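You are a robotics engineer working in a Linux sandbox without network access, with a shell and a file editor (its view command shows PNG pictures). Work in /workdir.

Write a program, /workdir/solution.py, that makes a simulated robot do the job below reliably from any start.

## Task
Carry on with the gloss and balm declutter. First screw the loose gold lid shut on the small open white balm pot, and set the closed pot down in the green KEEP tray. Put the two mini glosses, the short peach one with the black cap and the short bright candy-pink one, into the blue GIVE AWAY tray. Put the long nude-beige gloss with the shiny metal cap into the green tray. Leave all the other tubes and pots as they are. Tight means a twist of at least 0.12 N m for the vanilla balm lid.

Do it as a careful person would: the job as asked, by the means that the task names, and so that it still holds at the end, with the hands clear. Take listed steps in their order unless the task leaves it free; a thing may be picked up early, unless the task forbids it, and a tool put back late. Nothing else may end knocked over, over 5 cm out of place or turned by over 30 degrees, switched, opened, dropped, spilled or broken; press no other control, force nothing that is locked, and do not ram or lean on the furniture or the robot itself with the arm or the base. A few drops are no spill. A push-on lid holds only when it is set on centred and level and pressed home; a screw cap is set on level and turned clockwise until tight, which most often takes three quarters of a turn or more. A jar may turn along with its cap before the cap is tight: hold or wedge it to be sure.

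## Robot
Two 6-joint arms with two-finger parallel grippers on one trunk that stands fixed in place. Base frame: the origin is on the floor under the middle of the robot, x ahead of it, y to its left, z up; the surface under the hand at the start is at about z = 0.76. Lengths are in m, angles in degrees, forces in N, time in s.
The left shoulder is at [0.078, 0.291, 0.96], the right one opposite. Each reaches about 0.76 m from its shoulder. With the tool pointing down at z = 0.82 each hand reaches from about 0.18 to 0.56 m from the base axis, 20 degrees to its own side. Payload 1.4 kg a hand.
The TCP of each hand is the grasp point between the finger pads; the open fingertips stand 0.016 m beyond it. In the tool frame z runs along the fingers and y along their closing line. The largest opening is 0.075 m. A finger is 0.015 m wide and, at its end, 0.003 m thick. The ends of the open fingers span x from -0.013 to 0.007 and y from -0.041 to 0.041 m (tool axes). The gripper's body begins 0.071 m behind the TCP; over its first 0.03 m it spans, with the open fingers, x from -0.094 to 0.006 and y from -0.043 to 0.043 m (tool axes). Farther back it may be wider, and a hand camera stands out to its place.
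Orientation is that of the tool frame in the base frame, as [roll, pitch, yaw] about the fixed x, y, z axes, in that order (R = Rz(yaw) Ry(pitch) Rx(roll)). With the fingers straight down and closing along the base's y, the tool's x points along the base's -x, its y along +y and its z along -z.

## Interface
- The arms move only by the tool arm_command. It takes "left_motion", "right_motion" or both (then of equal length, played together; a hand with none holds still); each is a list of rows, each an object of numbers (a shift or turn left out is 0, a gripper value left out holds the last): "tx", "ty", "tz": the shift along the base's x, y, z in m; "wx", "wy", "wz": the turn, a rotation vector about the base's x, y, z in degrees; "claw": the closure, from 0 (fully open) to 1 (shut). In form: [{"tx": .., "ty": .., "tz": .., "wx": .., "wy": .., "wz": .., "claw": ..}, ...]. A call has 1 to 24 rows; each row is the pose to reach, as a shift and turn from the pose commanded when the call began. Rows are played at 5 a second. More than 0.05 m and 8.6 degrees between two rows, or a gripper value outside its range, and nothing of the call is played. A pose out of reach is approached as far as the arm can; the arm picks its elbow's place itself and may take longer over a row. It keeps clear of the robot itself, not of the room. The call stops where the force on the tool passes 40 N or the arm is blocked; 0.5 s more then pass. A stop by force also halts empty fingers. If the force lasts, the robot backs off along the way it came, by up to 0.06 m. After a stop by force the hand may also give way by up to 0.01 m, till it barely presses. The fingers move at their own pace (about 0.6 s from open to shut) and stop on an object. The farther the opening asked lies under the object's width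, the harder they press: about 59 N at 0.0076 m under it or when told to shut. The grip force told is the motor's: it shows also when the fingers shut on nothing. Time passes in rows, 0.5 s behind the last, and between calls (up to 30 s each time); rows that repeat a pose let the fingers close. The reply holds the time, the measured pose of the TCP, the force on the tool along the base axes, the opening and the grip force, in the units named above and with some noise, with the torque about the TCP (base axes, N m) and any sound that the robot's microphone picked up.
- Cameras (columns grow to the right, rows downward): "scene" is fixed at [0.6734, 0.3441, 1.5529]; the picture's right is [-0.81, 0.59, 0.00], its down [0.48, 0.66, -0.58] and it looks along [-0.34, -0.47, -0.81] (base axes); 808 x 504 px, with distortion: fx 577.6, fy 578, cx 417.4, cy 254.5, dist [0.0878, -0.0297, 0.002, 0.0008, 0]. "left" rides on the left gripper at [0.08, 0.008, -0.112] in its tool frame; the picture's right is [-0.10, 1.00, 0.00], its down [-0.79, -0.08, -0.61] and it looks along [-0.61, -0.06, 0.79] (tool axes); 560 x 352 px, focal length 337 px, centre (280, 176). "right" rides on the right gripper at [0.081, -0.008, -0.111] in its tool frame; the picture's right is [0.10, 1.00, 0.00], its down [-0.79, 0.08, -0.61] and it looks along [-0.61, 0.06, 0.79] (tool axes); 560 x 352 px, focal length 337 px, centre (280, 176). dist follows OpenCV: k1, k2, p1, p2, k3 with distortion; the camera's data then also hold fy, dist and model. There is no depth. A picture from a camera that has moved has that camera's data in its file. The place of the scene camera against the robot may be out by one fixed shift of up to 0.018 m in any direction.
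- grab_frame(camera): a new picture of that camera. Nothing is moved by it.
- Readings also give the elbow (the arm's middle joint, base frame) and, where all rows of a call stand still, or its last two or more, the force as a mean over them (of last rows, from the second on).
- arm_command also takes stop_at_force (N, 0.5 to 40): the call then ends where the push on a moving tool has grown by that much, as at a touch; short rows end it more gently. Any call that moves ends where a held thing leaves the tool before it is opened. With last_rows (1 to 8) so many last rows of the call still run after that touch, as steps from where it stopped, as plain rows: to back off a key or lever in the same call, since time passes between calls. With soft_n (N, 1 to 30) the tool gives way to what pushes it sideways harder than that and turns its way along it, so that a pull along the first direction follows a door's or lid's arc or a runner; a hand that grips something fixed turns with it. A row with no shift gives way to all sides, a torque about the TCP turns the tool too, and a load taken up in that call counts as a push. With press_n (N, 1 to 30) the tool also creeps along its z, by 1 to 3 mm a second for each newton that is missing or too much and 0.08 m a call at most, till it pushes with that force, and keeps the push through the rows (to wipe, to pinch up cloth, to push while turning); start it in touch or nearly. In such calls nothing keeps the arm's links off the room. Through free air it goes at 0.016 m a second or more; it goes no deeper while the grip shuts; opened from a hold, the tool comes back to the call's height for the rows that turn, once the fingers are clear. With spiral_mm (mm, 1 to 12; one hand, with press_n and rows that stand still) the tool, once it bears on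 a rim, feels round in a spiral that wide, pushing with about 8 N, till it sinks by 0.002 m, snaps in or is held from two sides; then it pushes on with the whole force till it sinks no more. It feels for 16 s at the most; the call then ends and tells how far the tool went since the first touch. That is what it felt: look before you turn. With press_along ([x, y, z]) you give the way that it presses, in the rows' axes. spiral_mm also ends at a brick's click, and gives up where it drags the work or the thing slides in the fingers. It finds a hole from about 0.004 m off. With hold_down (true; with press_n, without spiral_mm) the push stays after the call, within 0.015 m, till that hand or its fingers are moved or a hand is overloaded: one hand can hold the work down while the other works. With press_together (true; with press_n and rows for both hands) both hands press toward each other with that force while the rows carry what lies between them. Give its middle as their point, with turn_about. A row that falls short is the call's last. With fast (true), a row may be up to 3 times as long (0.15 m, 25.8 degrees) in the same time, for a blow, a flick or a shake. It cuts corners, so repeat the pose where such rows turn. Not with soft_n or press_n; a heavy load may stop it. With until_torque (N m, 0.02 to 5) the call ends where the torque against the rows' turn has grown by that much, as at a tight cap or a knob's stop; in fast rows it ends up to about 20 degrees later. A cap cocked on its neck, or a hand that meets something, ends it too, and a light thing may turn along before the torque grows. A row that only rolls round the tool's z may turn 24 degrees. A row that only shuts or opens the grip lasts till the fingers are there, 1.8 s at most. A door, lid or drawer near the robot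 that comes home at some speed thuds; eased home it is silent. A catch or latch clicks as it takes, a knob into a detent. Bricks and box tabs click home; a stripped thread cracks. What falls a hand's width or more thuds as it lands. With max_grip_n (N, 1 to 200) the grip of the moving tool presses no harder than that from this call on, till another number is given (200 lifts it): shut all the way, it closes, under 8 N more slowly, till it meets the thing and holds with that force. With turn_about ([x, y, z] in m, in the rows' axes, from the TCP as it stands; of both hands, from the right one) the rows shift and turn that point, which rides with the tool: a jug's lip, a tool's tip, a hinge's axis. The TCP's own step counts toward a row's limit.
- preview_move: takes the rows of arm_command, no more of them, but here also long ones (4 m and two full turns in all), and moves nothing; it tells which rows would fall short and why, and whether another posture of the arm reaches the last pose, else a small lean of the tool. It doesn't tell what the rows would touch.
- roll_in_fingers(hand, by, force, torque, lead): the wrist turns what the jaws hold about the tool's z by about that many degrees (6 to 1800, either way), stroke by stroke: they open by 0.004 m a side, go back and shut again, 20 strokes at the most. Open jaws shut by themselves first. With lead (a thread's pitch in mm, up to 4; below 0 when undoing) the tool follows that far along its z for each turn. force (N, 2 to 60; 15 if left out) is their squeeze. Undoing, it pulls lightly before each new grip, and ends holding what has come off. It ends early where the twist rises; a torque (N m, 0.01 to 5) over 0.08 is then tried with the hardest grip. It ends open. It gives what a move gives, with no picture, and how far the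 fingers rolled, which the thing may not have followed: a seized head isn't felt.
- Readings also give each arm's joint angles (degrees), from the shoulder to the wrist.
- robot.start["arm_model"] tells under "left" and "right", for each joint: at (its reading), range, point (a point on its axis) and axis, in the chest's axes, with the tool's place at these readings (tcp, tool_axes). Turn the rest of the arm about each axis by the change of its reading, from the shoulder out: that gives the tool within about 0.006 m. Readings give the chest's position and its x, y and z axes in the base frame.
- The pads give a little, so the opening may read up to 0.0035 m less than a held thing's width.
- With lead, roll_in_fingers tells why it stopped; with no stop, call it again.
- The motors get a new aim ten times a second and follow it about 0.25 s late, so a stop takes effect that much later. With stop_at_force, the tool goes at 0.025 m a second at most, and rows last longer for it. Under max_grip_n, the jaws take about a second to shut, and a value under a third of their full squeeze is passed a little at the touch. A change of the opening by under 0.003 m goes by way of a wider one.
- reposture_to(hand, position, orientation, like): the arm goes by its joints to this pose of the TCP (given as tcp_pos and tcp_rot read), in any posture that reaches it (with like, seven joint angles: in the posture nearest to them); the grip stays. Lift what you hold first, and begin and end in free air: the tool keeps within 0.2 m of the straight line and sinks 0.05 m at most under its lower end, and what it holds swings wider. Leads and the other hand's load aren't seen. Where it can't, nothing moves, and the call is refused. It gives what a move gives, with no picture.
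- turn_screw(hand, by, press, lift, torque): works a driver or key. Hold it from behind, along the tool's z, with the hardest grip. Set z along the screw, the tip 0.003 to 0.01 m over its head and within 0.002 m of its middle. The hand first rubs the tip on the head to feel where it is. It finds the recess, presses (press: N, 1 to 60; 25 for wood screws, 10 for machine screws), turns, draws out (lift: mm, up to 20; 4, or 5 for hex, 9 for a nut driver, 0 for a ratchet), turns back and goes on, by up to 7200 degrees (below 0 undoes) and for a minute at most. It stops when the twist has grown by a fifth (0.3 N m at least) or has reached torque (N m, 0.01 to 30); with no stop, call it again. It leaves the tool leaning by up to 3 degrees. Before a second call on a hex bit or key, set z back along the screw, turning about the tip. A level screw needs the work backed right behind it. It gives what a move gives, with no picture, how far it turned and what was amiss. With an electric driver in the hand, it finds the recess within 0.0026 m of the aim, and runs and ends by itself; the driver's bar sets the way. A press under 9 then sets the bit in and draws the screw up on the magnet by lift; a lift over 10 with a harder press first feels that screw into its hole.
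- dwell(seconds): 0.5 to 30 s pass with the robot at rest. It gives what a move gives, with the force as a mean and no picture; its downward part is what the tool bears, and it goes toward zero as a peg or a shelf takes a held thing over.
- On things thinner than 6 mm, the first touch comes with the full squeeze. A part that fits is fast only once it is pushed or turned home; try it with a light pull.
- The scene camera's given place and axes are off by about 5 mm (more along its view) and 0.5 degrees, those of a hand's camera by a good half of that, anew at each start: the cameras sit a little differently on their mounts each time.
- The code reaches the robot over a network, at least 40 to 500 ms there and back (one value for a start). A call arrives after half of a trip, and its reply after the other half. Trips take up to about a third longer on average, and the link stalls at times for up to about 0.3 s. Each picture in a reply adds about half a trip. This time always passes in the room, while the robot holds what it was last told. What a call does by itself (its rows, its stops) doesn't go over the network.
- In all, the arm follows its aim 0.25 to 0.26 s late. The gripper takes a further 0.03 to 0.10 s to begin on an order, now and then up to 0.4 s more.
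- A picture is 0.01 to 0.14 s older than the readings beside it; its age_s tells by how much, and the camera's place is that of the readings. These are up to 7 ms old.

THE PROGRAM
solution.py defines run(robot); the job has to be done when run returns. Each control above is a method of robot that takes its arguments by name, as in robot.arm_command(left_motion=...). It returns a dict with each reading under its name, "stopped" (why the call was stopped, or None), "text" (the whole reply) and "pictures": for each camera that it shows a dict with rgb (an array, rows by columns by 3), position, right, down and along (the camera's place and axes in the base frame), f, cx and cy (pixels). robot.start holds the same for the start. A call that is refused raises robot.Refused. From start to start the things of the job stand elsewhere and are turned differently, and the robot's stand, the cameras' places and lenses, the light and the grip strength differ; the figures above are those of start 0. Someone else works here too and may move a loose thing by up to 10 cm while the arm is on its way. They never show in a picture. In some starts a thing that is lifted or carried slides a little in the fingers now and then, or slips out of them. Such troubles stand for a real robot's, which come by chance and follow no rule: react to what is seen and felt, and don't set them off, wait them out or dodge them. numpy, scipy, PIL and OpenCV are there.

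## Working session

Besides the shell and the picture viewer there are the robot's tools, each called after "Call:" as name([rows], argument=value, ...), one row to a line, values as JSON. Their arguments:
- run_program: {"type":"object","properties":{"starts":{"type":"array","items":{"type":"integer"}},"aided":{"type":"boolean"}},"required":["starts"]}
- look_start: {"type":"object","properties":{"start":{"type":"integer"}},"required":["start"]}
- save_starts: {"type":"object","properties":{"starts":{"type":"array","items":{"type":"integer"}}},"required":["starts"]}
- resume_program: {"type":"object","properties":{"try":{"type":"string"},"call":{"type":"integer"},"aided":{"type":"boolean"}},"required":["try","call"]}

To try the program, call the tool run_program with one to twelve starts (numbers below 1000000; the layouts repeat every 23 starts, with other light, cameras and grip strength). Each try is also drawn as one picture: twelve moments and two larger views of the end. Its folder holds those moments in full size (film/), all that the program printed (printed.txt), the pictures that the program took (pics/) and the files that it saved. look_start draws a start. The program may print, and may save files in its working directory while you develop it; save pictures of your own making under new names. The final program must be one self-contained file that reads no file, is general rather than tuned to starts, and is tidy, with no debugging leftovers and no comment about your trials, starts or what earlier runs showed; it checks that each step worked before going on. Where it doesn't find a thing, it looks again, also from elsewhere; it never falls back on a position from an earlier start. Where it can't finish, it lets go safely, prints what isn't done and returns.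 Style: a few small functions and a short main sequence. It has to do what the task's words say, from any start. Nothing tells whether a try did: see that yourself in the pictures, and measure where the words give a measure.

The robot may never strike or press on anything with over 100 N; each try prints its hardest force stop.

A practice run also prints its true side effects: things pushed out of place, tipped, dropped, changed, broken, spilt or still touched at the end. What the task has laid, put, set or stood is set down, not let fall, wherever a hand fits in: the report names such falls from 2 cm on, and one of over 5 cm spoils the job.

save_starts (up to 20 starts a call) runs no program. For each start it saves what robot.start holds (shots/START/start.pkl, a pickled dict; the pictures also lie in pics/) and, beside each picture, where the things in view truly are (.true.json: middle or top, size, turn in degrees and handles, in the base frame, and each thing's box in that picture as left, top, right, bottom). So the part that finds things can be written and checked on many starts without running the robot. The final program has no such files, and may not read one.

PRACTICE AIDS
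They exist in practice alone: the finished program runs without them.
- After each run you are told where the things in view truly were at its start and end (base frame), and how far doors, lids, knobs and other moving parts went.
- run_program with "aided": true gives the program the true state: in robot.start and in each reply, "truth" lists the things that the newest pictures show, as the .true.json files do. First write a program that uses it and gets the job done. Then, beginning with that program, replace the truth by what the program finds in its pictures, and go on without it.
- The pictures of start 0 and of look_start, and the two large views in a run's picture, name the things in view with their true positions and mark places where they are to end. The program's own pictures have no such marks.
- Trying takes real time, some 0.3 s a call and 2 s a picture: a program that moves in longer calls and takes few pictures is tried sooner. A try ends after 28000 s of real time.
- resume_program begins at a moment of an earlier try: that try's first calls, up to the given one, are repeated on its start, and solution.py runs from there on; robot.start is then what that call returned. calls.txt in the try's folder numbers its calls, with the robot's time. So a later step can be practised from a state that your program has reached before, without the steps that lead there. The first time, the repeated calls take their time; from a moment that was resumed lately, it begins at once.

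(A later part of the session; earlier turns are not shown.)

Call:
run_program(starts=[276,282,283,284,285,286,287,288,289,296,297,298])

```text
start 276: the program ran to its end; ended at 698 s after 398 calls; force stops 1, the hardest at 40 N; side effects: none; picture: runs/053_start276/film.png
truly, at the start (base frame, m): vanilla balm pot middle [0.528, -0.017, 0.768], turned -124.0 degrees; keep tray top [0.367, -0.107, 0.764], turned -92.0 degrees; peach mini lip gloss middle [0.59, 0.113, 0.767], turned -39.0 degrees; give away tray middle [0.447, 0.139, 0.774], turned -150.0 degrees; pink mini lip gloss middle [0.601, 0.103, 0.766], turned -39.0 degrees; nude lip gloss middle [0.529, -0.215, 0.767], turned -174.0 degrees; keep tray middle [0.367, -0.107, 0.774], turned -92.0 degrees; vanilla balm lid middle [0.52, -0.09, 0.764], turned -90.0 degrees; nude lip gloss wand middle [0.531, -0.234, 0.767], turned -174.0 degrees; peach mini lip gloss wand middle [0.6, 0.125, 0.767], turned -39.0 degrees; clear lip gloss middle [0.604, -0.202, 0.767], turned 176.0 degrees; pink mini lip gloss wand middle [0.609, 0.113, 0.766], turned -39.0 degrees; dusty rose lip gloss middle [0.619, 0.103, 0.767], turned -40.0 degrees; clear lip gloss wand middle [0.603, -0.221, 0.767], turned 176.0 degrees; plum lip gloss middle [0.627, 0.089, 0.767], turned -40.0 degrees; coral lip gloss wand middle [0.619, -0.214, 0.767], turned -4.0 degrees
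truly, at the end (base frame, m): vanilla balm pot middle [0.379, -0.144, 0.772], turned -91.0 degrees; keep tray top [0.367, -0.107, 0.764], turned -92.0 degrees; peach mini lip gloss middle [0.431, 0.112, 0.771], turned -60.0 degrees; give away tray middle [0.447, 0.139, 0.774], turned -150.0 degrees; pink mini lip gloss middle [0.439, 0.156, 0.77], turned -58.0 degrees; nude lip gloss middle [0.347, -0.088, 0.771], turned 178.0 degrees; keep tray middle [0.367, -0.107, 0.774], turned -92.0 degrees; vanilla balm lid middle [0.379, -0.144, 0.779], turned 40.0 degrees; nude lip gloss wand middle [0.347, -0.107, 0.771], turned 178.0 degrees; glass of water middle [0.5, -0.6, 0.806], turned -90.0 degrees; pink mini lip gloss wand middle [0.45, 0.162, 0.77], turned -58.0 degrees; makeup brush middle [0.56, -0.49, 0.776], turned -10.0 degrees; swatch tile middle [0.58, 0.405, 0.763], turned -87.0 degrees; peach mini lip gloss wand middle [0.445, 0.12, 0.771], turned -60.0 degrees; clear lip gloss wand middle [0.603, -0.221, 0.767], turned 176.0 degrees; coral lip gloss middle [0.617, -0.232, 0.767], turned -4.0 degrees

start 282: the program ran to its end; ended at 861 s after 389 calls; force stops 0; side effects: none; picture: runs/053_start282/film.png
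truly, at the start (base frame, m): vanilla balm pot middle [0.522, 0.19, 0.768], turned 137.0 degrees; keep tray top [0.386, -0.098, 0.764], turned -35.0 degrees; peach mini lip gloss middle [0.59, 0.213, 0.767], turned -39.0 degrees; give away tray middle [0.381, 0.347, 0.774], turned 1.0 degrees; pink mini lip gloss middle [0.601, 0.204, 0.766], turned -39.0 degrees; nude lip gloss middle [0.529, -0.115, 0.767], turned -174.0 degrees; keep tray middle [0.386, -0.098, 0.774], turned -35.0 degrees; vanilla balm lid middle [0.52, 0.01, 0.764], turned -90.0 degrees; nude lip gloss wand middle [0.531, -0.134, 0.767], turned -174.0 degrees; clear lip gloss middle [0.604, -0.102, 0.767], turned 176.0 degrees; clear lip gloss wand middle [0.603, -0.121, 0.767], turned 176.0 degrees; swatch tile middle [0.58, 0.505, 0.763], turned -87.0 degrees; coral lip gloss wand middle [0.619, -0.113, 0.767], turned -4.0 degrees; coral lip gloss middle [0.617, -0.132, 0.767], turned -4.0 degrees; slim cherry lipstick middle [0.62, 0.004, 0.766], turned -22.0 degrees; slim cherry lipstick cap middle [0.638, 0.049, 0.766], turned -22.0 degrees
truly, at the end (base frame, m): vanilla balm pot middle [0.422, -0.102, 0.772], turned -172.0 degrees; keep tray top [0.386, -0.098, 0.764], turned -35.0 degrees; peach mini lip gloss middle [0.38, 0.324, 0.771], turned 89.0 degrees; give away tray middle [0.381, 0.347, 0.774], turned 1.0 degrees; pink mini lip gloss middle [0.399, 0.364, 0.77], turned 92.0 degrees; nude lip gloss middle [0.351, -0.104, 0.771], turned -125.0 degrees; keep tray middle [0.386, -0.098, 0.774], turned -35.0 degrees; peach mini lip gloss wand middle [0.364, 0.324, 0.771], turned 89.0 degrees; pink mini lip gloss wand middle [0.387, 0.363, 0.77], turned 92.0 degrees; glass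 of water middle [0.5, -0.5, 0.806], turned -90.0 degrees; nude lip gloss wand middle [0.366, -0.115, 0.771], turned -125.0 degrees; vanilla balm lid middle [0.422, -0.102, 0.779], turned -22.0 degrees; makeup brush middle [0.56, -0.39, 0.776], turned -10.0 degrees; swatch tile middle [0.58, 0.505, 0.763], turned -87.0 degrees

start 283: the program ran to its end; ended at 847 s after 430 calls; force stops 1, the hardest at 40 N; side effects: none; picture: runs/053_start283/film.png
truly, at the start (base frame, m): vanilla balm pot middle [0.501, 0.144, 0.768], turned 24.0 degrees; keep tray top [0.406, -0.208, 0.764], turned 166.0 degrees; peach mini lip gloss middle [0.59, 0.163, 0.767], turned -39.0 degrees; give away tray middle [0.364, 0.279, 0.774], turned -100.0 degrees; pink mini lip gloss middle [0.601, 0.153, 0.766], turned -39.0 degrees; nude lip gloss middle [0.529, -0.165, 0.767], turned -174.0 degrees; keep tray middle [0.406, -0.208, 0.774], turned 166.0 degrees; vanilla balm lid middle [0.52, -0.04, 0.764], turned -90.0 degrees; nude lip gloss wand middle [0.531, -0.184, 0.767], turned -174.0 degrees; clear lip gloss middle [0.604, -0.152, 0.767], turned 176.0 degrees; clear lip gloss wand middle [0.603, -0.171, 0.767], turned 176.0 degrees; swatch tile middle [0.58, 0.455, 0.763], turned -87.0 degrees; coral lip gloss middle [0.617, -0.182, 0.767], turned -4.0 degrees; coral lip gloss wand middle [0.619, -0.164, 0.767], turned -4.0 degrees; slim cherry lipstick middle [0.62, -0.046, 0.766], turned -22.0 degrees; slim cherry lipstick cap middle [0.638, -0.001, 0.766], turned -22.0 degrees
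truly, at the end (base frame, m): vanilla balm pot middle [0.401, -0.125, 0.772], turned 95.0 degrees; keep tray top [0.362, -0.133, 0.764], turned 167.0 degrees; peach mini lip gloss middle [0.375, 0.251, 0.771], turned -12.0 degrees; give away tray middle [0.364, 0.279, 0.774], turned -100.0 degrees; pink mini lip gloss middle [0.346, 0.285, 0.77], turned -8.0 degrees; nude lip gloss middle [0.373, -0.158, 0.771], turned 77.0 degrees; keep tray middle [0.362, -0.133, 0.774], turned 167.0 degrees; pink mini lip gloss wand middle [0.348, 0.297, 0.77], turned -8.0 degrees; peach mini lip gloss wand middle [0.379, 0.267, 0.771], turned -12.0 degrees; nude lip gloss wand middle [0.355, -0.154, 0.771], turned 77.0 degrees; glass of water middle [0.5, -0.55, 0.806], turned -90.0 degrees; vanilla balm lid middle [0.401, -0.125, 0.779], turned 26.0 degrees; makeup brush middle [0.56, -0.44, 0.776], turned -10.0 degrees; swatch tile middle [0.58, 0.455, 0.763], turned -87.0 degrees

start 284: the program ran to its end; ended at 800 s after 382 calls; force stops 0; side effects: none; picture: runs/053_start284/film.png
truly, at the start (base frame, m): vanilla balm pot middle [0.475, 0.1, 0.768], turned 133.0 degrees; keep tray top [0.382, -0.086, 0.764], turned 108.0 degrees; peach mini lip gloss middle [0.59, 0.213, 0.767], turned -39.0 degrees; give away tray middle [0.297, 0.181, 0.774], turned 18.0 degrees; pink mini lip gloss middle [0.601, 0.203, 0.766], turned -39.0 degrees; nude lip gloss middle [0.529, -0.115, 0.767], turned -174.0 degrees; keep tray middle [0.382, -0.086, 0.774], turned 108.0 degrees; vanilla balm lid middle [0.52, 0.01, 0.764], turned -90.0 degrees; peach mini lip gloss wand middle [0.6, 0.225, 0.767], turned -39.0 degrees; dusty rose lip gloss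 middle [0.619, 0.203, 0.767], turned -40.0 degrees; pink mini lip gloss wand middle [0.609, 0.213, 0.766], turned -39.0 degrees; plum lip gloss middle [0.627, 0.189, 0.767], turned -40.0 degrees; nude lip gloss wand middle [0.531, -0.134, 0.767], turned -174.0 degrees; pearl lip oil middle [0.636, 0.158, 0.769], turned -40.0 degrees; slim lilac lip gloss middle [0.641, 0.186, 0.765], turned -41.0 degrees; dusty rose lip gloss wand middle [0.63, 0.216, 0.767], turned -40.0 degrees
truly, at the end (base frame, m): vanilla balm pot middle [0.352, -0.056, 0.772], turned -141.0 degrees; keep tray top [0.382, -0.086, 0.764], turned 108.0 degrees; peach mini lip gloss middle [0.284, 0.203, 0.771], turned -71.0 degrees; give away tray middle [0.297, 0.181, 0.774], turned 18.0 degrees; pink mini lip gloss middle [0.281, 0.156, 0.77], turned -72.0 degrees; nude lip gloss middle [0.405, -0.098, 0.771], turned 18.0 degrees; keep tray middle [0.382, -0.086, 0.774], turned 108.0 degrees; peach mini lip gloss wand middle [0.299, 0.208, 0.771], turned -71.0 degrees; pink mini lip gloss wand middle [0.293, 0.16, 0.77], turned -72.0 degrees; glass of water middle [0.5, -0.5, 0.806], turned -90.0 degrees; makeup brush middle [0.56, -0.39, 0.776], turned -10.0 degrees; swatch tile middle [0.58, 0.505, 0.763], turned -87.0 degrees; vanilla balm lid middle [0.352, -0.056, 0.779], turned -1.0 degrees; nude lip gloss wand middle [0.4, -0.08, 0.771], turned 18.0 degrees

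start 285: the program ran to its end; ended at 662 s after 369 calls; force stops 0; side effects: none; picture: runs/053_start285/film.png
truly, at the start (base frame, m): vanilla balm pot middle [0.459, -0.09, 0.768], turned -155.0 degrees; keep tray top [0.287, -0.12, 0.764], turned 89.0 degrees; peach mini lip gloss middle [0.59, 0.063, 0.767], turned -39.0 degrees; give away tray middle [0.323, 0.101, 0.774], turned -89.0 degrees; pink mini lip gloss middle [0.601, 0.053, 0.766], turned -39.0 degrees; nude lip gloss middle [0.529, -0.265, 0.767], turned -174.0 degrees; keep tray middle [0.287, -0.12, 0.774], turned 89.0 degrees; vanilla balm lid middle [0.52, -0.14, 0.764], turned -90.0 degrees; nude lip gloss wand middle [0.531, -0.284, 0.767], turned -174.0 degrees; clear lip gloss middle [0.604, -0.252, 0.767], turned 176.0 degrees; clear lip gloss wand middle [0.603, -0.271, 0.767], turned 176.0 degrees; coral lip gloss wand middle [0.618, -0.264, 0.767], turned -4.0 degrees; coral lip gloss middle [0.617, -0.282, 0.767], turned -4.0 degrees; slim cherry lipstick middle [0.62, -0.146, 0.766], turned -22.0 degrees; slim cherry lipstick cap middle [0.638, -0.101, 0.766], turned -22.0 degrees; orchid shimmer lip gloss middle [0.675, -0.271, 0.771], turned -14.0 degrees
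truly, at the end (base frame, m): vanilla balm pot middle [0.267, -0.083, 0.772], turned -115.0 degrees; keep tray top [0.287, -0.12, 0.764], turned 89.0 degrees; peach mini lip gloss middle [0.299, 0.099, 0.771], turned 0.0 degrees; give away tray middle [0.323, 0.101, 0.774], turned -89.0 degrees; pink mini lip gloss middle [0.334, 0.079, 0.77], turned 1.0 degrees; nude lip gloss middle [0.305, -0.151, 0.771], turned -1.0 degrees; keep tray middle [0.287, -0.12, 0.774], turned 89.0 degrees; peach mini lip gloss wand middle [0.299, 0.115, 0.771], turned 0.0 degrees; nude lip gloss wand middle [0.306, -0.132, 0.771], turned -1.0 degrees; vanilla balm lid middle [0.267, -0.083, 0.779], turned 51.0 degrees; pink mini lip gloss wand middle [0.334, 0.092, 0.77], turned 1.0 degrees; swatch tile middle [0.58, 0.355, 0.763], turned -87.0 degrees; glass of water middle [0.5, -0.65, 0.806], turned -90.0 degrees; makeup brush middle [0.56, -0.54, 0.776], turned -10.0 degrees; clear lip gloss wand middle [0.603, -0.271, 0.767], turned 176.0 degrees; coral lip gloss middle [0.617, -0.282, 0.767], turned -4.0 degrees

start 286: the program ran to its end; ended at 187 s after 129 calls; force stops 0; side effects: none; picture: runs/053_start286/film.png
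truly, at the start (base frame, m): vanilla balm pot middle [0.426, 0.042, 0.768], turned -75.0 degrees; keep tray top [0.338, -0.254, 0.764], turned 117.0 degrees; peach mini lip gloss middle [0.54, 0.163, 0.767], turned -39.0 degrees; give away tray middle [0.423, 0.234, 0.774], turned 79.0 degrees; pink mini lip gloss middle [0.551, 0.153, 0.766], turned -39.0 degrees; nude lip gloss middle [0.479, -0.165, 0.767], turned -174.0 degrees; keep tray middle [0.338, -0.254, 0.774], turned 117.0 degrees; vanilla balm lid middle [0.47, -0.04, 0.764], turned -90.0 degrees; nude lip gloss wand middle [0.481, -0.184, 0.767], turned -174.0 degrees; clear lip gloss middle [0.554, -0.152, 0.767], turned 176.0 degrees; clear lip gloss wand middle [0.553, -0.171, 0.767], turned 176.0 degrees; coral lip gloss wand middle [0.569, -0.164, 0.767], turned -4.0 degrees; coral lip gloss middle [0.567, -0.182, 0.767], turned -4.0 degrees; slim cherry lipstick middle [0.57, -0.046, 0.766], turned -22.0 degrees; peach mini lip gloss wand middle [0.55, 0.175, 0.767], turned -39.0 degrees; dusty rose lip gloss middle [0.569, 0.153, 0.767], turned -40.0 degrees
truly, at the end (base frame, m): vanilla balm pot middle [0.426, 0.042, 0.768], turned -75.0 degrees; keep tray top [0.338, -0.254, 0.764], turned 117.0 degrees; peach mini lip gloss middle [0.54, 0.163, 0.767], turned -39.0 degrees; give away tray middle [0.423, 0.234, 0.774], turned 79.0 degrees; pink mini lip gloss middle [0.551, 0.153, 0.766], turned -39.0 degrees; nude lip gloss middle [0.479, -0.165, 0.767], turned -174.0 degrees; keep tray middle [0.338, -0.254, 0.774], turned 117.0 degrees; vanilla balm lid middle [0.47, -0.04, 0.764], turned -90.0 degrees; nude lip gloss wand middle [0.481, -0.184, 0.767], turned -174.0 degrees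; swatch tile middle [0.53, 0.455, 0.763], turned -87.0 degrees; clear lip gloss middle [0.554, -0.152, 0.767], turned 176.0 degrees; clear lip gloss wand middle [0.553, -0.171, 0.767], turned 176.0 degrees; coral lip gloss wand middle [0.569, -0.164, 0.767], turned -4.0 degrees; coral lip gloss middle [0.567, -0.182, 0.767], turned -4.0 degrees; slim cherry lipstick middle [0.57, -0.046, 0.766], turned -22.0 degrees; slim cherry lipstick cap middle [0.588, -0.001, 0.766], turned -22.0 degrees
Trying again: the way is out of reach
Trying again: the way is out of reach
Trying again: the way is out of reach
Trying again: the way is out of reach
Trying again: the way is out of reach
Trying again: the way is out of reach
Trying again: the way is out of reach
Trying again: the way is out of reach
Not done: the lid is not tight on the balm pot.
Trying again: the way is out of reach
Trying again: the way is out of reach
Trying again: the way is out of reach
Trying again: the way is out of reach
Trying again: the way is out of reach
Trying again: the way is out of reach
Trying again: the way is out of reach
Trying again: the way is out of reach
Trying again: the way is out of reach
Trying again: the way is out of reach
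Trying again: the way is out of reach
Trying again: the way is out of reach
Trying again: the way is out of reach
Trying again: the way is out of reach
Trying again: the way is out of reach
Trying again: the way is out of reach
Trying again: the way is out of reach
Trying again: the way is out of reach
Trying again: the way is out of reach
Trying again: the way is out of reach
Trying again: the way is out of reach
Trying again: the way is out of reach
Trying again: the way is out of reach
Trying again: the way is out of reach
Not done: the closed pot is not in the green tray.
Not done: the peach mini gloss is not in the blue tray.
Not done: the pink mini gloss is not in the blue tray.
Not done: the nude gloss is not in the green tray.

start 287: the program ran to its end; ended at 743 s after 391 calls; force stops 0; side effects: none; picture: runs/053_start287/film.png
truly, at the start (base frame, m): vanilla balm pot middle [0.51, 0.09, 0.768], turned -22.0 degrees; keep tray top [0.33, -0.218, 0.764], turned 172.0 degrees; peach mini lip gloss middle [0.59, 0.163, 0.767], turned -39.0 degrees; give away tray middle [0.327, 0.087, 0.774], turned 158.0 degrees; pink mini lip gloss middle [0.601, 0.154, 0.766], turned -39.0 degrees; nude lip gloss middle [0.529, -0.165, 0.767], turned -174.0 degrees; keep tray middle [0.33, -0.218, 0.774], turned 172.0 degrees; nude lip gloss wand middle [0.531, -0.184, 0.767], turned -174.0 degrees; vanilla balm lid middle [0.52, -0.04, 0.764], turned -90.0 degrees; clear lip gloss wand middle [0.603, -0.171, 0.767], turned 176.0 degrees; clear lip gloss middle [0.604, -0.152, 0.767], turned 176.0 degrees; swatch tile middle [0.58, 0.455, 0.763], turned -87.0 degrees; coral lip gloss middle [0.617, -0.182, 0.767], turned -4.0 degrees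; coral lip gloss wand middle [0.619, -0.163, 0.767], turned -4.0 degrees; slim cherry lipstick middle [0.62, -0.046, 0.766], turned -22.0 degrees; orchid shimmer lip gloss middle [0.675, -0.171, 0.771], turned -14.0 degrees
truly, at the end (base frame, m): vanilla balm pot middle [0.367, -0.205, 0.772], turned 49.0 degrees; keep tray top [0.33, -0.218, 0.764], turned 172.0 degrees; peach mini lip gloss middle [0.33, 0.103, 0.771], turned -110.0 degrees; give away tray middle [0.327, 0.087, 0.774], turned 158.0 degrees; pink mini lip gloss middle [0.302, 0.083, 0.77], turned -111.0 degrees; nude lip gloss middle [0.349, -0.242, 0.771], turned 81.0 degrees; keep tray middle [0.33, -0.218, 0.774], turned 172.0 degrees; nude lip gloss wand middle [0.33, -0.239, 0.771], turned 81.0 degrees; vanilla balm lid middle [0.367, -0.205, 0.779], turned 21.0 degrees; glass of water middle [0.5, -0.55, 0.806], turned -90.0 degrees; peach mini lip gloss wand middle [0.345, 0.098, 0.771], turned -110.0 degrees; pink mini lip gloss wand middle [0.313, 0.078, 0.77], turned -111.0 degrees; makeup brush middle [0.56, -0.44, 0.776], turned -10.0 degrees

start 288: the program ran to its end; ended at 698 s after 386 calls; force stops 0; side effects: none; picture: runs/053_start288/film.png
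truly, at the start (base frame, m): vanilla balm pot middle [0.495, 0.07, 0.768], turned 10.0 degrees; keep tray top [0.337, -0.189, 0.764], turned -89.0 degrees; peach mini lip gloss middle [0.59, 0.213, 0.767], turned -39.0 degrees; give away tray middle [0.422, 0.229, 0.774], turned -121.0 degrees; pink mini lip gloss middle [0.601, 0.204, 0.766], turned -39.0 degrees; nude lip gloss middle [0.529, -0.115, 0.767], turned -174.0 degrees; keep tray middle [0.337, -0.189, 0.774], turned -89.0 degrees; nude lip gloss wand middle [0.531, -0.134, 0.767], turned -174.0 degrees; vanilla balm lid middle [0.52, 0.01, 0.764], turned -90.0 degrees; clear lip gloss wand middle [0.603, -0.121, 0.767], turned 176.0 degrees; clear lip gloss middle [0.604, -0.102, 0.767], turned 176.0 degrees; coral lip gloss middle [0.617, -0.132, 0.767], turned -4.0 degrees; coral lip gloss wand middle [0.619, -0.113, 0.767], turned -4.0 degrees; slim cherry lipstick middle [0.62, 0.004, 0.766], turned -22.0 degrees; orchid shimmer lip gloss middle [0.675, -0.121, 0.771], turned -14.0 degrees; slim cherry lipstick cap middle [0.638, 0.049, 0.766], turned -22.0 degrees
truly, at the end (base frame, m): vanilla balm pot middle [0.353, -0.226, 0.772], turned 27.0 degrees; keep tray top [0.337, -0.189, 0.764], turned -89.0 degrees; peach mini lip gloss middle [0.461, 0.23, 0.771], turned -29.0 degrees; give away tray middle [0.481, 0.221, 0.774], turned -121.0 degrees; pink mini lip gloss middle [0.486, 0.189, 0.77], turned -35.0 degrees; nude lip gloss middle [0.315, -0.214, 0.771], turned 1.0 degrees; keep tray middle [0.337, -0.189, 0.774], turned -89.0 degrees; vanilla balm lid middle [0.353, -0.226, 0.779], turned -67.0 degrees; nude lip gloss wand middle [0.315, -0.195, 0.771], turned 1.0 degrees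; glass of water middle [0.5, -0.5, 0.806], turned -90.0 degrees; peach mini lip gloss wand middle [0.469, 0.244, 0.771], turned -29.0 degrees; pink mini lip gloss wand middle [0.493, 0.2, 0.77], turned -35.0 degrees; makeup brush middle [0.56, -0.39, 0.776], turned -10.0 degrees; swatch tile middle [0.58, 0.505, 0.763], turned -87.0 degrees

start 289: the program ran to its end; ended at 924 s after 494 calls; force stops 0; side effects: none; picture: runs/053_start289/film.png
truly, at the start (base frame, m): vanilla balm pot middle [0.478, 0.041, 0.768], turned -144.0 degrees; keep tray top [0.331, -0.088, 0.764], turned 104.0 degrees; peach mini lip gloss middle [0.59, 0.163, 0.767], turned -39.0 degrees; give away tray middle [0.352, 0.268, 0.774], turned -90.0 degrees; pink mini lip gloss middle [0.601, 0.154, 0.766], turned -39.0 degrees; nude lip gloss middle [0.529, -0.165, 0.767], turned -174.0 degrees; keep tray middle [0.331, -0.088, 0.774], turned 104.0 degrees; vanilla balm lid middle [0.52, -0.04, 0.764], turned -90.0 degrees; nude lip gloss wand middle [0.531, -0.184, 0.767], turned -174.0 degrees; clear lip gloss middle [0.604, -0.152, 0.767], turned 176.0 degrees; clear lip gloss wand middle [0.603, -0.171, 0.767], turned 176.0 degrees; coral lip gloss wand middle [0.619, -0.163, 0.767], turned -4.0 degrees; coral lip gloss middle [0.617, -0.182, 0.767], turned -4.0 degrees; slim cherry lipstick middle [0.62, -0.046, 0.766], turned -22.0 degrees; peach mini lip gloss wand middle [0.6, 0.175, 0.767], turned -39.0 degrees; pink mini lip gloss wand middle [0.609, 0.163, 0.766], turned -39.0 degrees
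truly, at the end (base frame, m): vanilla balm pot middle [0.355, -0.119, 0.772], turned 170.0 degrees; keep tray top [0.331, -0.088, 0.764], turned 104.0 degrees; peach mini lip gloss middle [0.365, 0.242, 0.771], turned -2.0 degrees; give away tray middle [0.352, 0.268, 0.774], turned -90.0 degrees; pink mini lip gloss middle [0.337, 0.271, 0.77], turned 0.0 degrees; nude lip gloss middle [0.307, -0.076, 0.771], turned -166.0 degrees; keep tray middle [0.331, -0.088, 0.774], turned 104.0 degrees; pink mini lip gloss wand middle [0.337, 0.283, 0.77], turned 0.0 degrees; peach mini lip gloss wand middle [0.365, 0.258, 0.771], turned -2.0 degrees; nude lip gloss wand middle [0.312, -0.095, 0.771], turned -166.0 degrees; vanilla balm lid middle [0.355, -0.119, 0.779], turned -126.0 degrees; makeup brush middle [0.56, -0.44, 0.776], turned -10.0 degrees; swatch tile middle [0.58, 0.455, 0.763], turned -87.0 degrees; clear lip gloss wand middle [0.603, -0.171, 0.767], turned 176.0 degrees
Trying again: a pose is out of reach

start 296: the program ran to its end; ended at 917 s after 472 calls; force stops 0; side effects: none; picture: runs/053_start296/film.png
truly, at the start (base frame, m): vanilla balm pot middle [0.49, 0.046, 0.768], turned 35.0 degrees; keep tray top [0.366, -0.158, 0.764], turned -81.0 degrees; peach mini lip gloss middle [0.59, 0.163, 0.767], turned -39.0 degrees; give away tray middle [0.312, 0.115, 0.774], turned -59.0 degrees; pink mini lip gloss middle [0.601, 0.153, 0.766], turned -39.0 degrees; nude lip gloss middle [0.529, -0.165, 0.767], turned -174.0 degrees; keep tray middle [0.366, -0.158, 0.774], turned -81.0 degrees; nude lip gloss wand middle [0.531, -0.184, 0.767], turned -174.0 degrees; vanilla balm lid middle [0.52, -0.04, 0.764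], turned -90.0 degrees; clear lip gloss wand middle [0.603, -0.171, 0.767], turned 176.0 degrees; clear lip gloss middle [0.604, -0.152, 0.767], turned 176.0 degrees; coral lip gloss middle [0.617, -0.182, 0.767], turned -4.0 degrees; coral lip gloss wand middle [0.619, -0.164, 0.767], turned -4.0 degrees; slim cherry lipstick middle [0.62, -0.046, 0.766], turned -22.0 degrees; slim cherry lipstick cap middle [0.638, -0.001, 0.766], turned -22.0 degrees; orchid shimmer lip gloss middle [0.675, -0.171, 0.771], turned -14.0 degrees
truly, at the end (base frame, m): vanilla balm pot middle [0.388, -0.191, 0.772], turned 85.0 degrees; keep tray top [0.366, -0.158, 0.764], turned -81.0 degrees; peach mini lip gloss middle [0.296, 0.104, 0.771], turned 30.0 degrees; give away tray middle [0.312, 0.115, 0.774], turned -59.0 degrees; pink mini lip gloss middle [0.335, 0.106, 0.77], turned 30.0 degrees; nude lip gloss middle [0.342, -0.145, 0.771], turned -170.0 degrees; keep tray middle [0.366, -0.158, 0.774], turned -81.0 degrees; nude lip gloss wand middle [0.346, -0.164, 0.771], turned -170.0 degrees; vanilla balm lid middle [0.388, -0.191, 0.779], turned -31.0 degrees; peach mini lip gloss wand middle [0.288, 0.118, 0.771], turned 30.0 degrees; pink mini lip gloss wand middle [0.329, 0.117, 0.77], turned 30.0 degrees; makeup brush middle [0.56, -0.44, 0.776], turned -10.0 degrees; swatch tile middle [0.58, 0.455, 0.763], turned -87.0 degrees
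Trying again: the fingers missed the pink mini gloss

start 297: the program ran to its end; ended at 769 s after 381 calls; force stops 0; side effects: none; picture: runs/053_start297/film.png
truly, at the start (base frame, m): vanilla balm pot middle [0.554, 0.031, 0.768], turned 93.0 degrees; keep tray top [0.383, -0.099, 0.764], turned 64.0 degrees; peach mini lip gloss middle [0.59, 0.163, 0.767], turned -39.0 degrees; give away tray middle [0.385, 0.164, 0.774], turned -144.0 degrees; pink mini lip gloss middle [0.601, 0.154, 0.766], turned -39.0 degrees; nude lip gloss middle [0.529, -0.165, 0.767], turned -174.0 degrees; keep tray middle [0.383, -0.099, 0.774], turned 64.0 degrees; vanilla balm lid middle [0.52, -0.04, 0.764], turned -90.0 degrees; nude lip gloss wand middle [0.531, -0.184, 0.767], turned -174.0 degrees; peach mini lip gloss wand middle [0.6, 0.175, 0.767], turned -39.0 degrees; pink mini lip gloss wand middle [0.609, 0.163, 0.766], turned -39.0 degrees; dusty rose lip gloss middle [0.619, 0.153, 0.767], turned -40.0 degrees; clear lip gloss middle [0.604, -0.152, 0.767], turned 176.0 degrees; plum lip gloss middle [0.627, 0.139, 0.767], turned -40.0 degrees; clear lip gloss wand middle [0.603, -0.171, 0.767], turned 176.0 degrees; coral lip gloss wand middle [0.619, -0.163, 0.767], turned -4.0 degrees
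truly, at the end (base frame, m): vanilla balm pot middle [0.378, -0.059, 0.772], turned 89.0 degrees; keep tray top [0.383, -0.099, 0.764], turned 64.0 degrees; peach mini lip gloss middle [0.371, 0.176, 0.771], turned -54.0 degrees; give away tray middle [0.385, 0.164, 0.774], turned -144.0 degrees; pink mini lip gloss middle [0.376, 0.139, 0.77], turned -54.0 degrees; nude lip gloss middle [0.405, -0.096, 0.771], turned 155.0 degrees; keep tray middle [0.383, -0.099, 0.774], turned 64.0 degrees; peach mini lip gloss wand middle [0.384, 0.186, 0.771], turned -54.0 degrees; nude lip gloss wand middle [0.397, -0.113, 0.771], turned 155.0 degrees; pink mini lip gloss wand middle [0.386, 0.146, 0.77], turned -54.0 degrees; makeup brush middle [0.56, -0.44, 0.776], turned -10.0 degrees; swatch tile middle [0.58, 0.455, 0.763], turned -87.0 degrees; vanilla balm lid middle [0.378, -0.059, 0.779], turned -90.0 degrees

start 298: the program ran to its end; ended at 673 s after 390 calls; force stops 1, the hardest at 40 N; side effects: none; picture: runs/053_start298/film.png
truly, at the start (base frame, m): vanilla balm pot middle [0.395, -0.008, 0.768], turned 69.0 degrees; keep tray top [0.335, -0.191, 0.764], turned 28.0 degrees; peach mini lip gloss middle [0.54, 0.113, 0.767], turned -39.0 degrees; give away tray middle [0.377, 0.207, 0.774], turned -78.0 degrees; pink mini lip gloss middle [0.551, 0.103, 0.766], turned -39.0 degrees; nude lip gloss middle [0.479, -0.215, 0.767], turned -174.0 degrees; keep tray middle [0.335, -0.191, 0.774], turned 28.0 degrees; vanilla balm lid middle [0.47, -0.09, 0.764], turned -90.0 degrees; peach mini lip gloss wand middle [0.55, 0.125, 0.767], turned -39.0 degrees; dusty rose lip gloss middle [0.569, 0.103, 0.767], turned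 -40.0 degrees; pink mini lip gloss wand middle [0.559, 0.113, 0.766], turned -39.0 degrees; plum lip gloss middle [0.577, 0.089, 0.767], turned -40.0 degrees; pearl lip oil middle [0.586, 0.058, 0.769], turned -40.0 degrees; nude lip gloss wand middle [0.481, -0.234, 0.767], turned -174.0 degrees; slim lilac lip gloss middle [0.591, 0.086, 0.765], turned -41.0 degrees; dusty rose lip gloss wand middle [0.58, 0.116, 0.767], turned -40.0 degrees
truly, at the end (base frame, m): vanilla balm pot middle [0.309, -0.225, 0.772], turned 158.0 degrees; keep tray top [0.335, -0.191, 0.764], turned 28.0 degrees; peach mini lip gloss middle [0.355, 0.2, 0.771], turned 11.0 degrees; give away tray middle [0.377, 0.207, 0.774], turned -78.0 degrees; pink mini lip gloss middle [0.395, 0.19, 0.77], turned 13.0 degrees; nude lip gloss middle [0.336, -0.167, 0.771], turned 118.0 degrees; keep tray middle [0.335, -0.191, 0.774], turned 28.0 degrees; vanilla balm lid middle [0.309, -0.225, 0.779], turned -48.0 degrees; peach mini lip gloss wand middle [0.352, 0.215, 0.771], turned 11.0 degrees; nude lip gloss wand middle [0.319, -0.176, 0.771], turned 118.0 degrees; pink mini lip gloss wand middle [0.392, 0.202, 0.77], turned 13.0 degrees; glass of water middle [0.45, -0.6, 0.806], turned -90.0 degrees; swatch tile middle [0.53, 0.405, 0.763], turned -87.0 degrees; makeup brush middle [0.51, -0.49, 0.776], turned -10.0 degrees; clear lip gloss wand middle [0.553, -0.221, 0.767], turned 176.0 degrees; coral lip gloss middle [0.567, -0.232, 0.767], turned -4.0 degrees
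```

```bash
cd /workdir/runs/053_start286; ls pics | grep png | tr '\n' ' '; echo; sed -n '28,48p' calls.txt | tr '\n' '|'; echo; cat pics/$(ls pics | grep json | tail -1)
```

```text
000_left.png 000_right.png 000_scene.png 
28 39.8 s arm_command|29 41.0 s dwell|30 42.7 s arm_command|31 43.9 s dwell|32 45.5 s arm_command|33 46.7 s dwell|34 48.4 s arm_command|35 49.6 s dwell|36 51.2 s arm_command|37 52.4 s dwell|38 54.1 s arm_command|39 55.3 s dwell|40 56.9 s arm_command|41 58.1 s dwell|42 59.8 s arm_command|43 61.0 s dwell|44 62.6 s arm_command|45 63.8 s dwell|46 65.5 s arm_command|47 66.7 s dwell|48 68.3 s arm_command|
{"position": [0.7164, 0.4226, 1.5119], "right": [-0.7492, 0.6623, 0.0], "down": [0.4807, 0.5437, -0.688], "along": [-0.4557, -0.5155, -0.7257], "f": 526.6, "cx": 417.4, "cy": 254.5, "fy": 527.0, "dist": [0.0878, -0.0297, 0.002, 0.0008, 0], "model": "radial", "age_s": 0.035}
```

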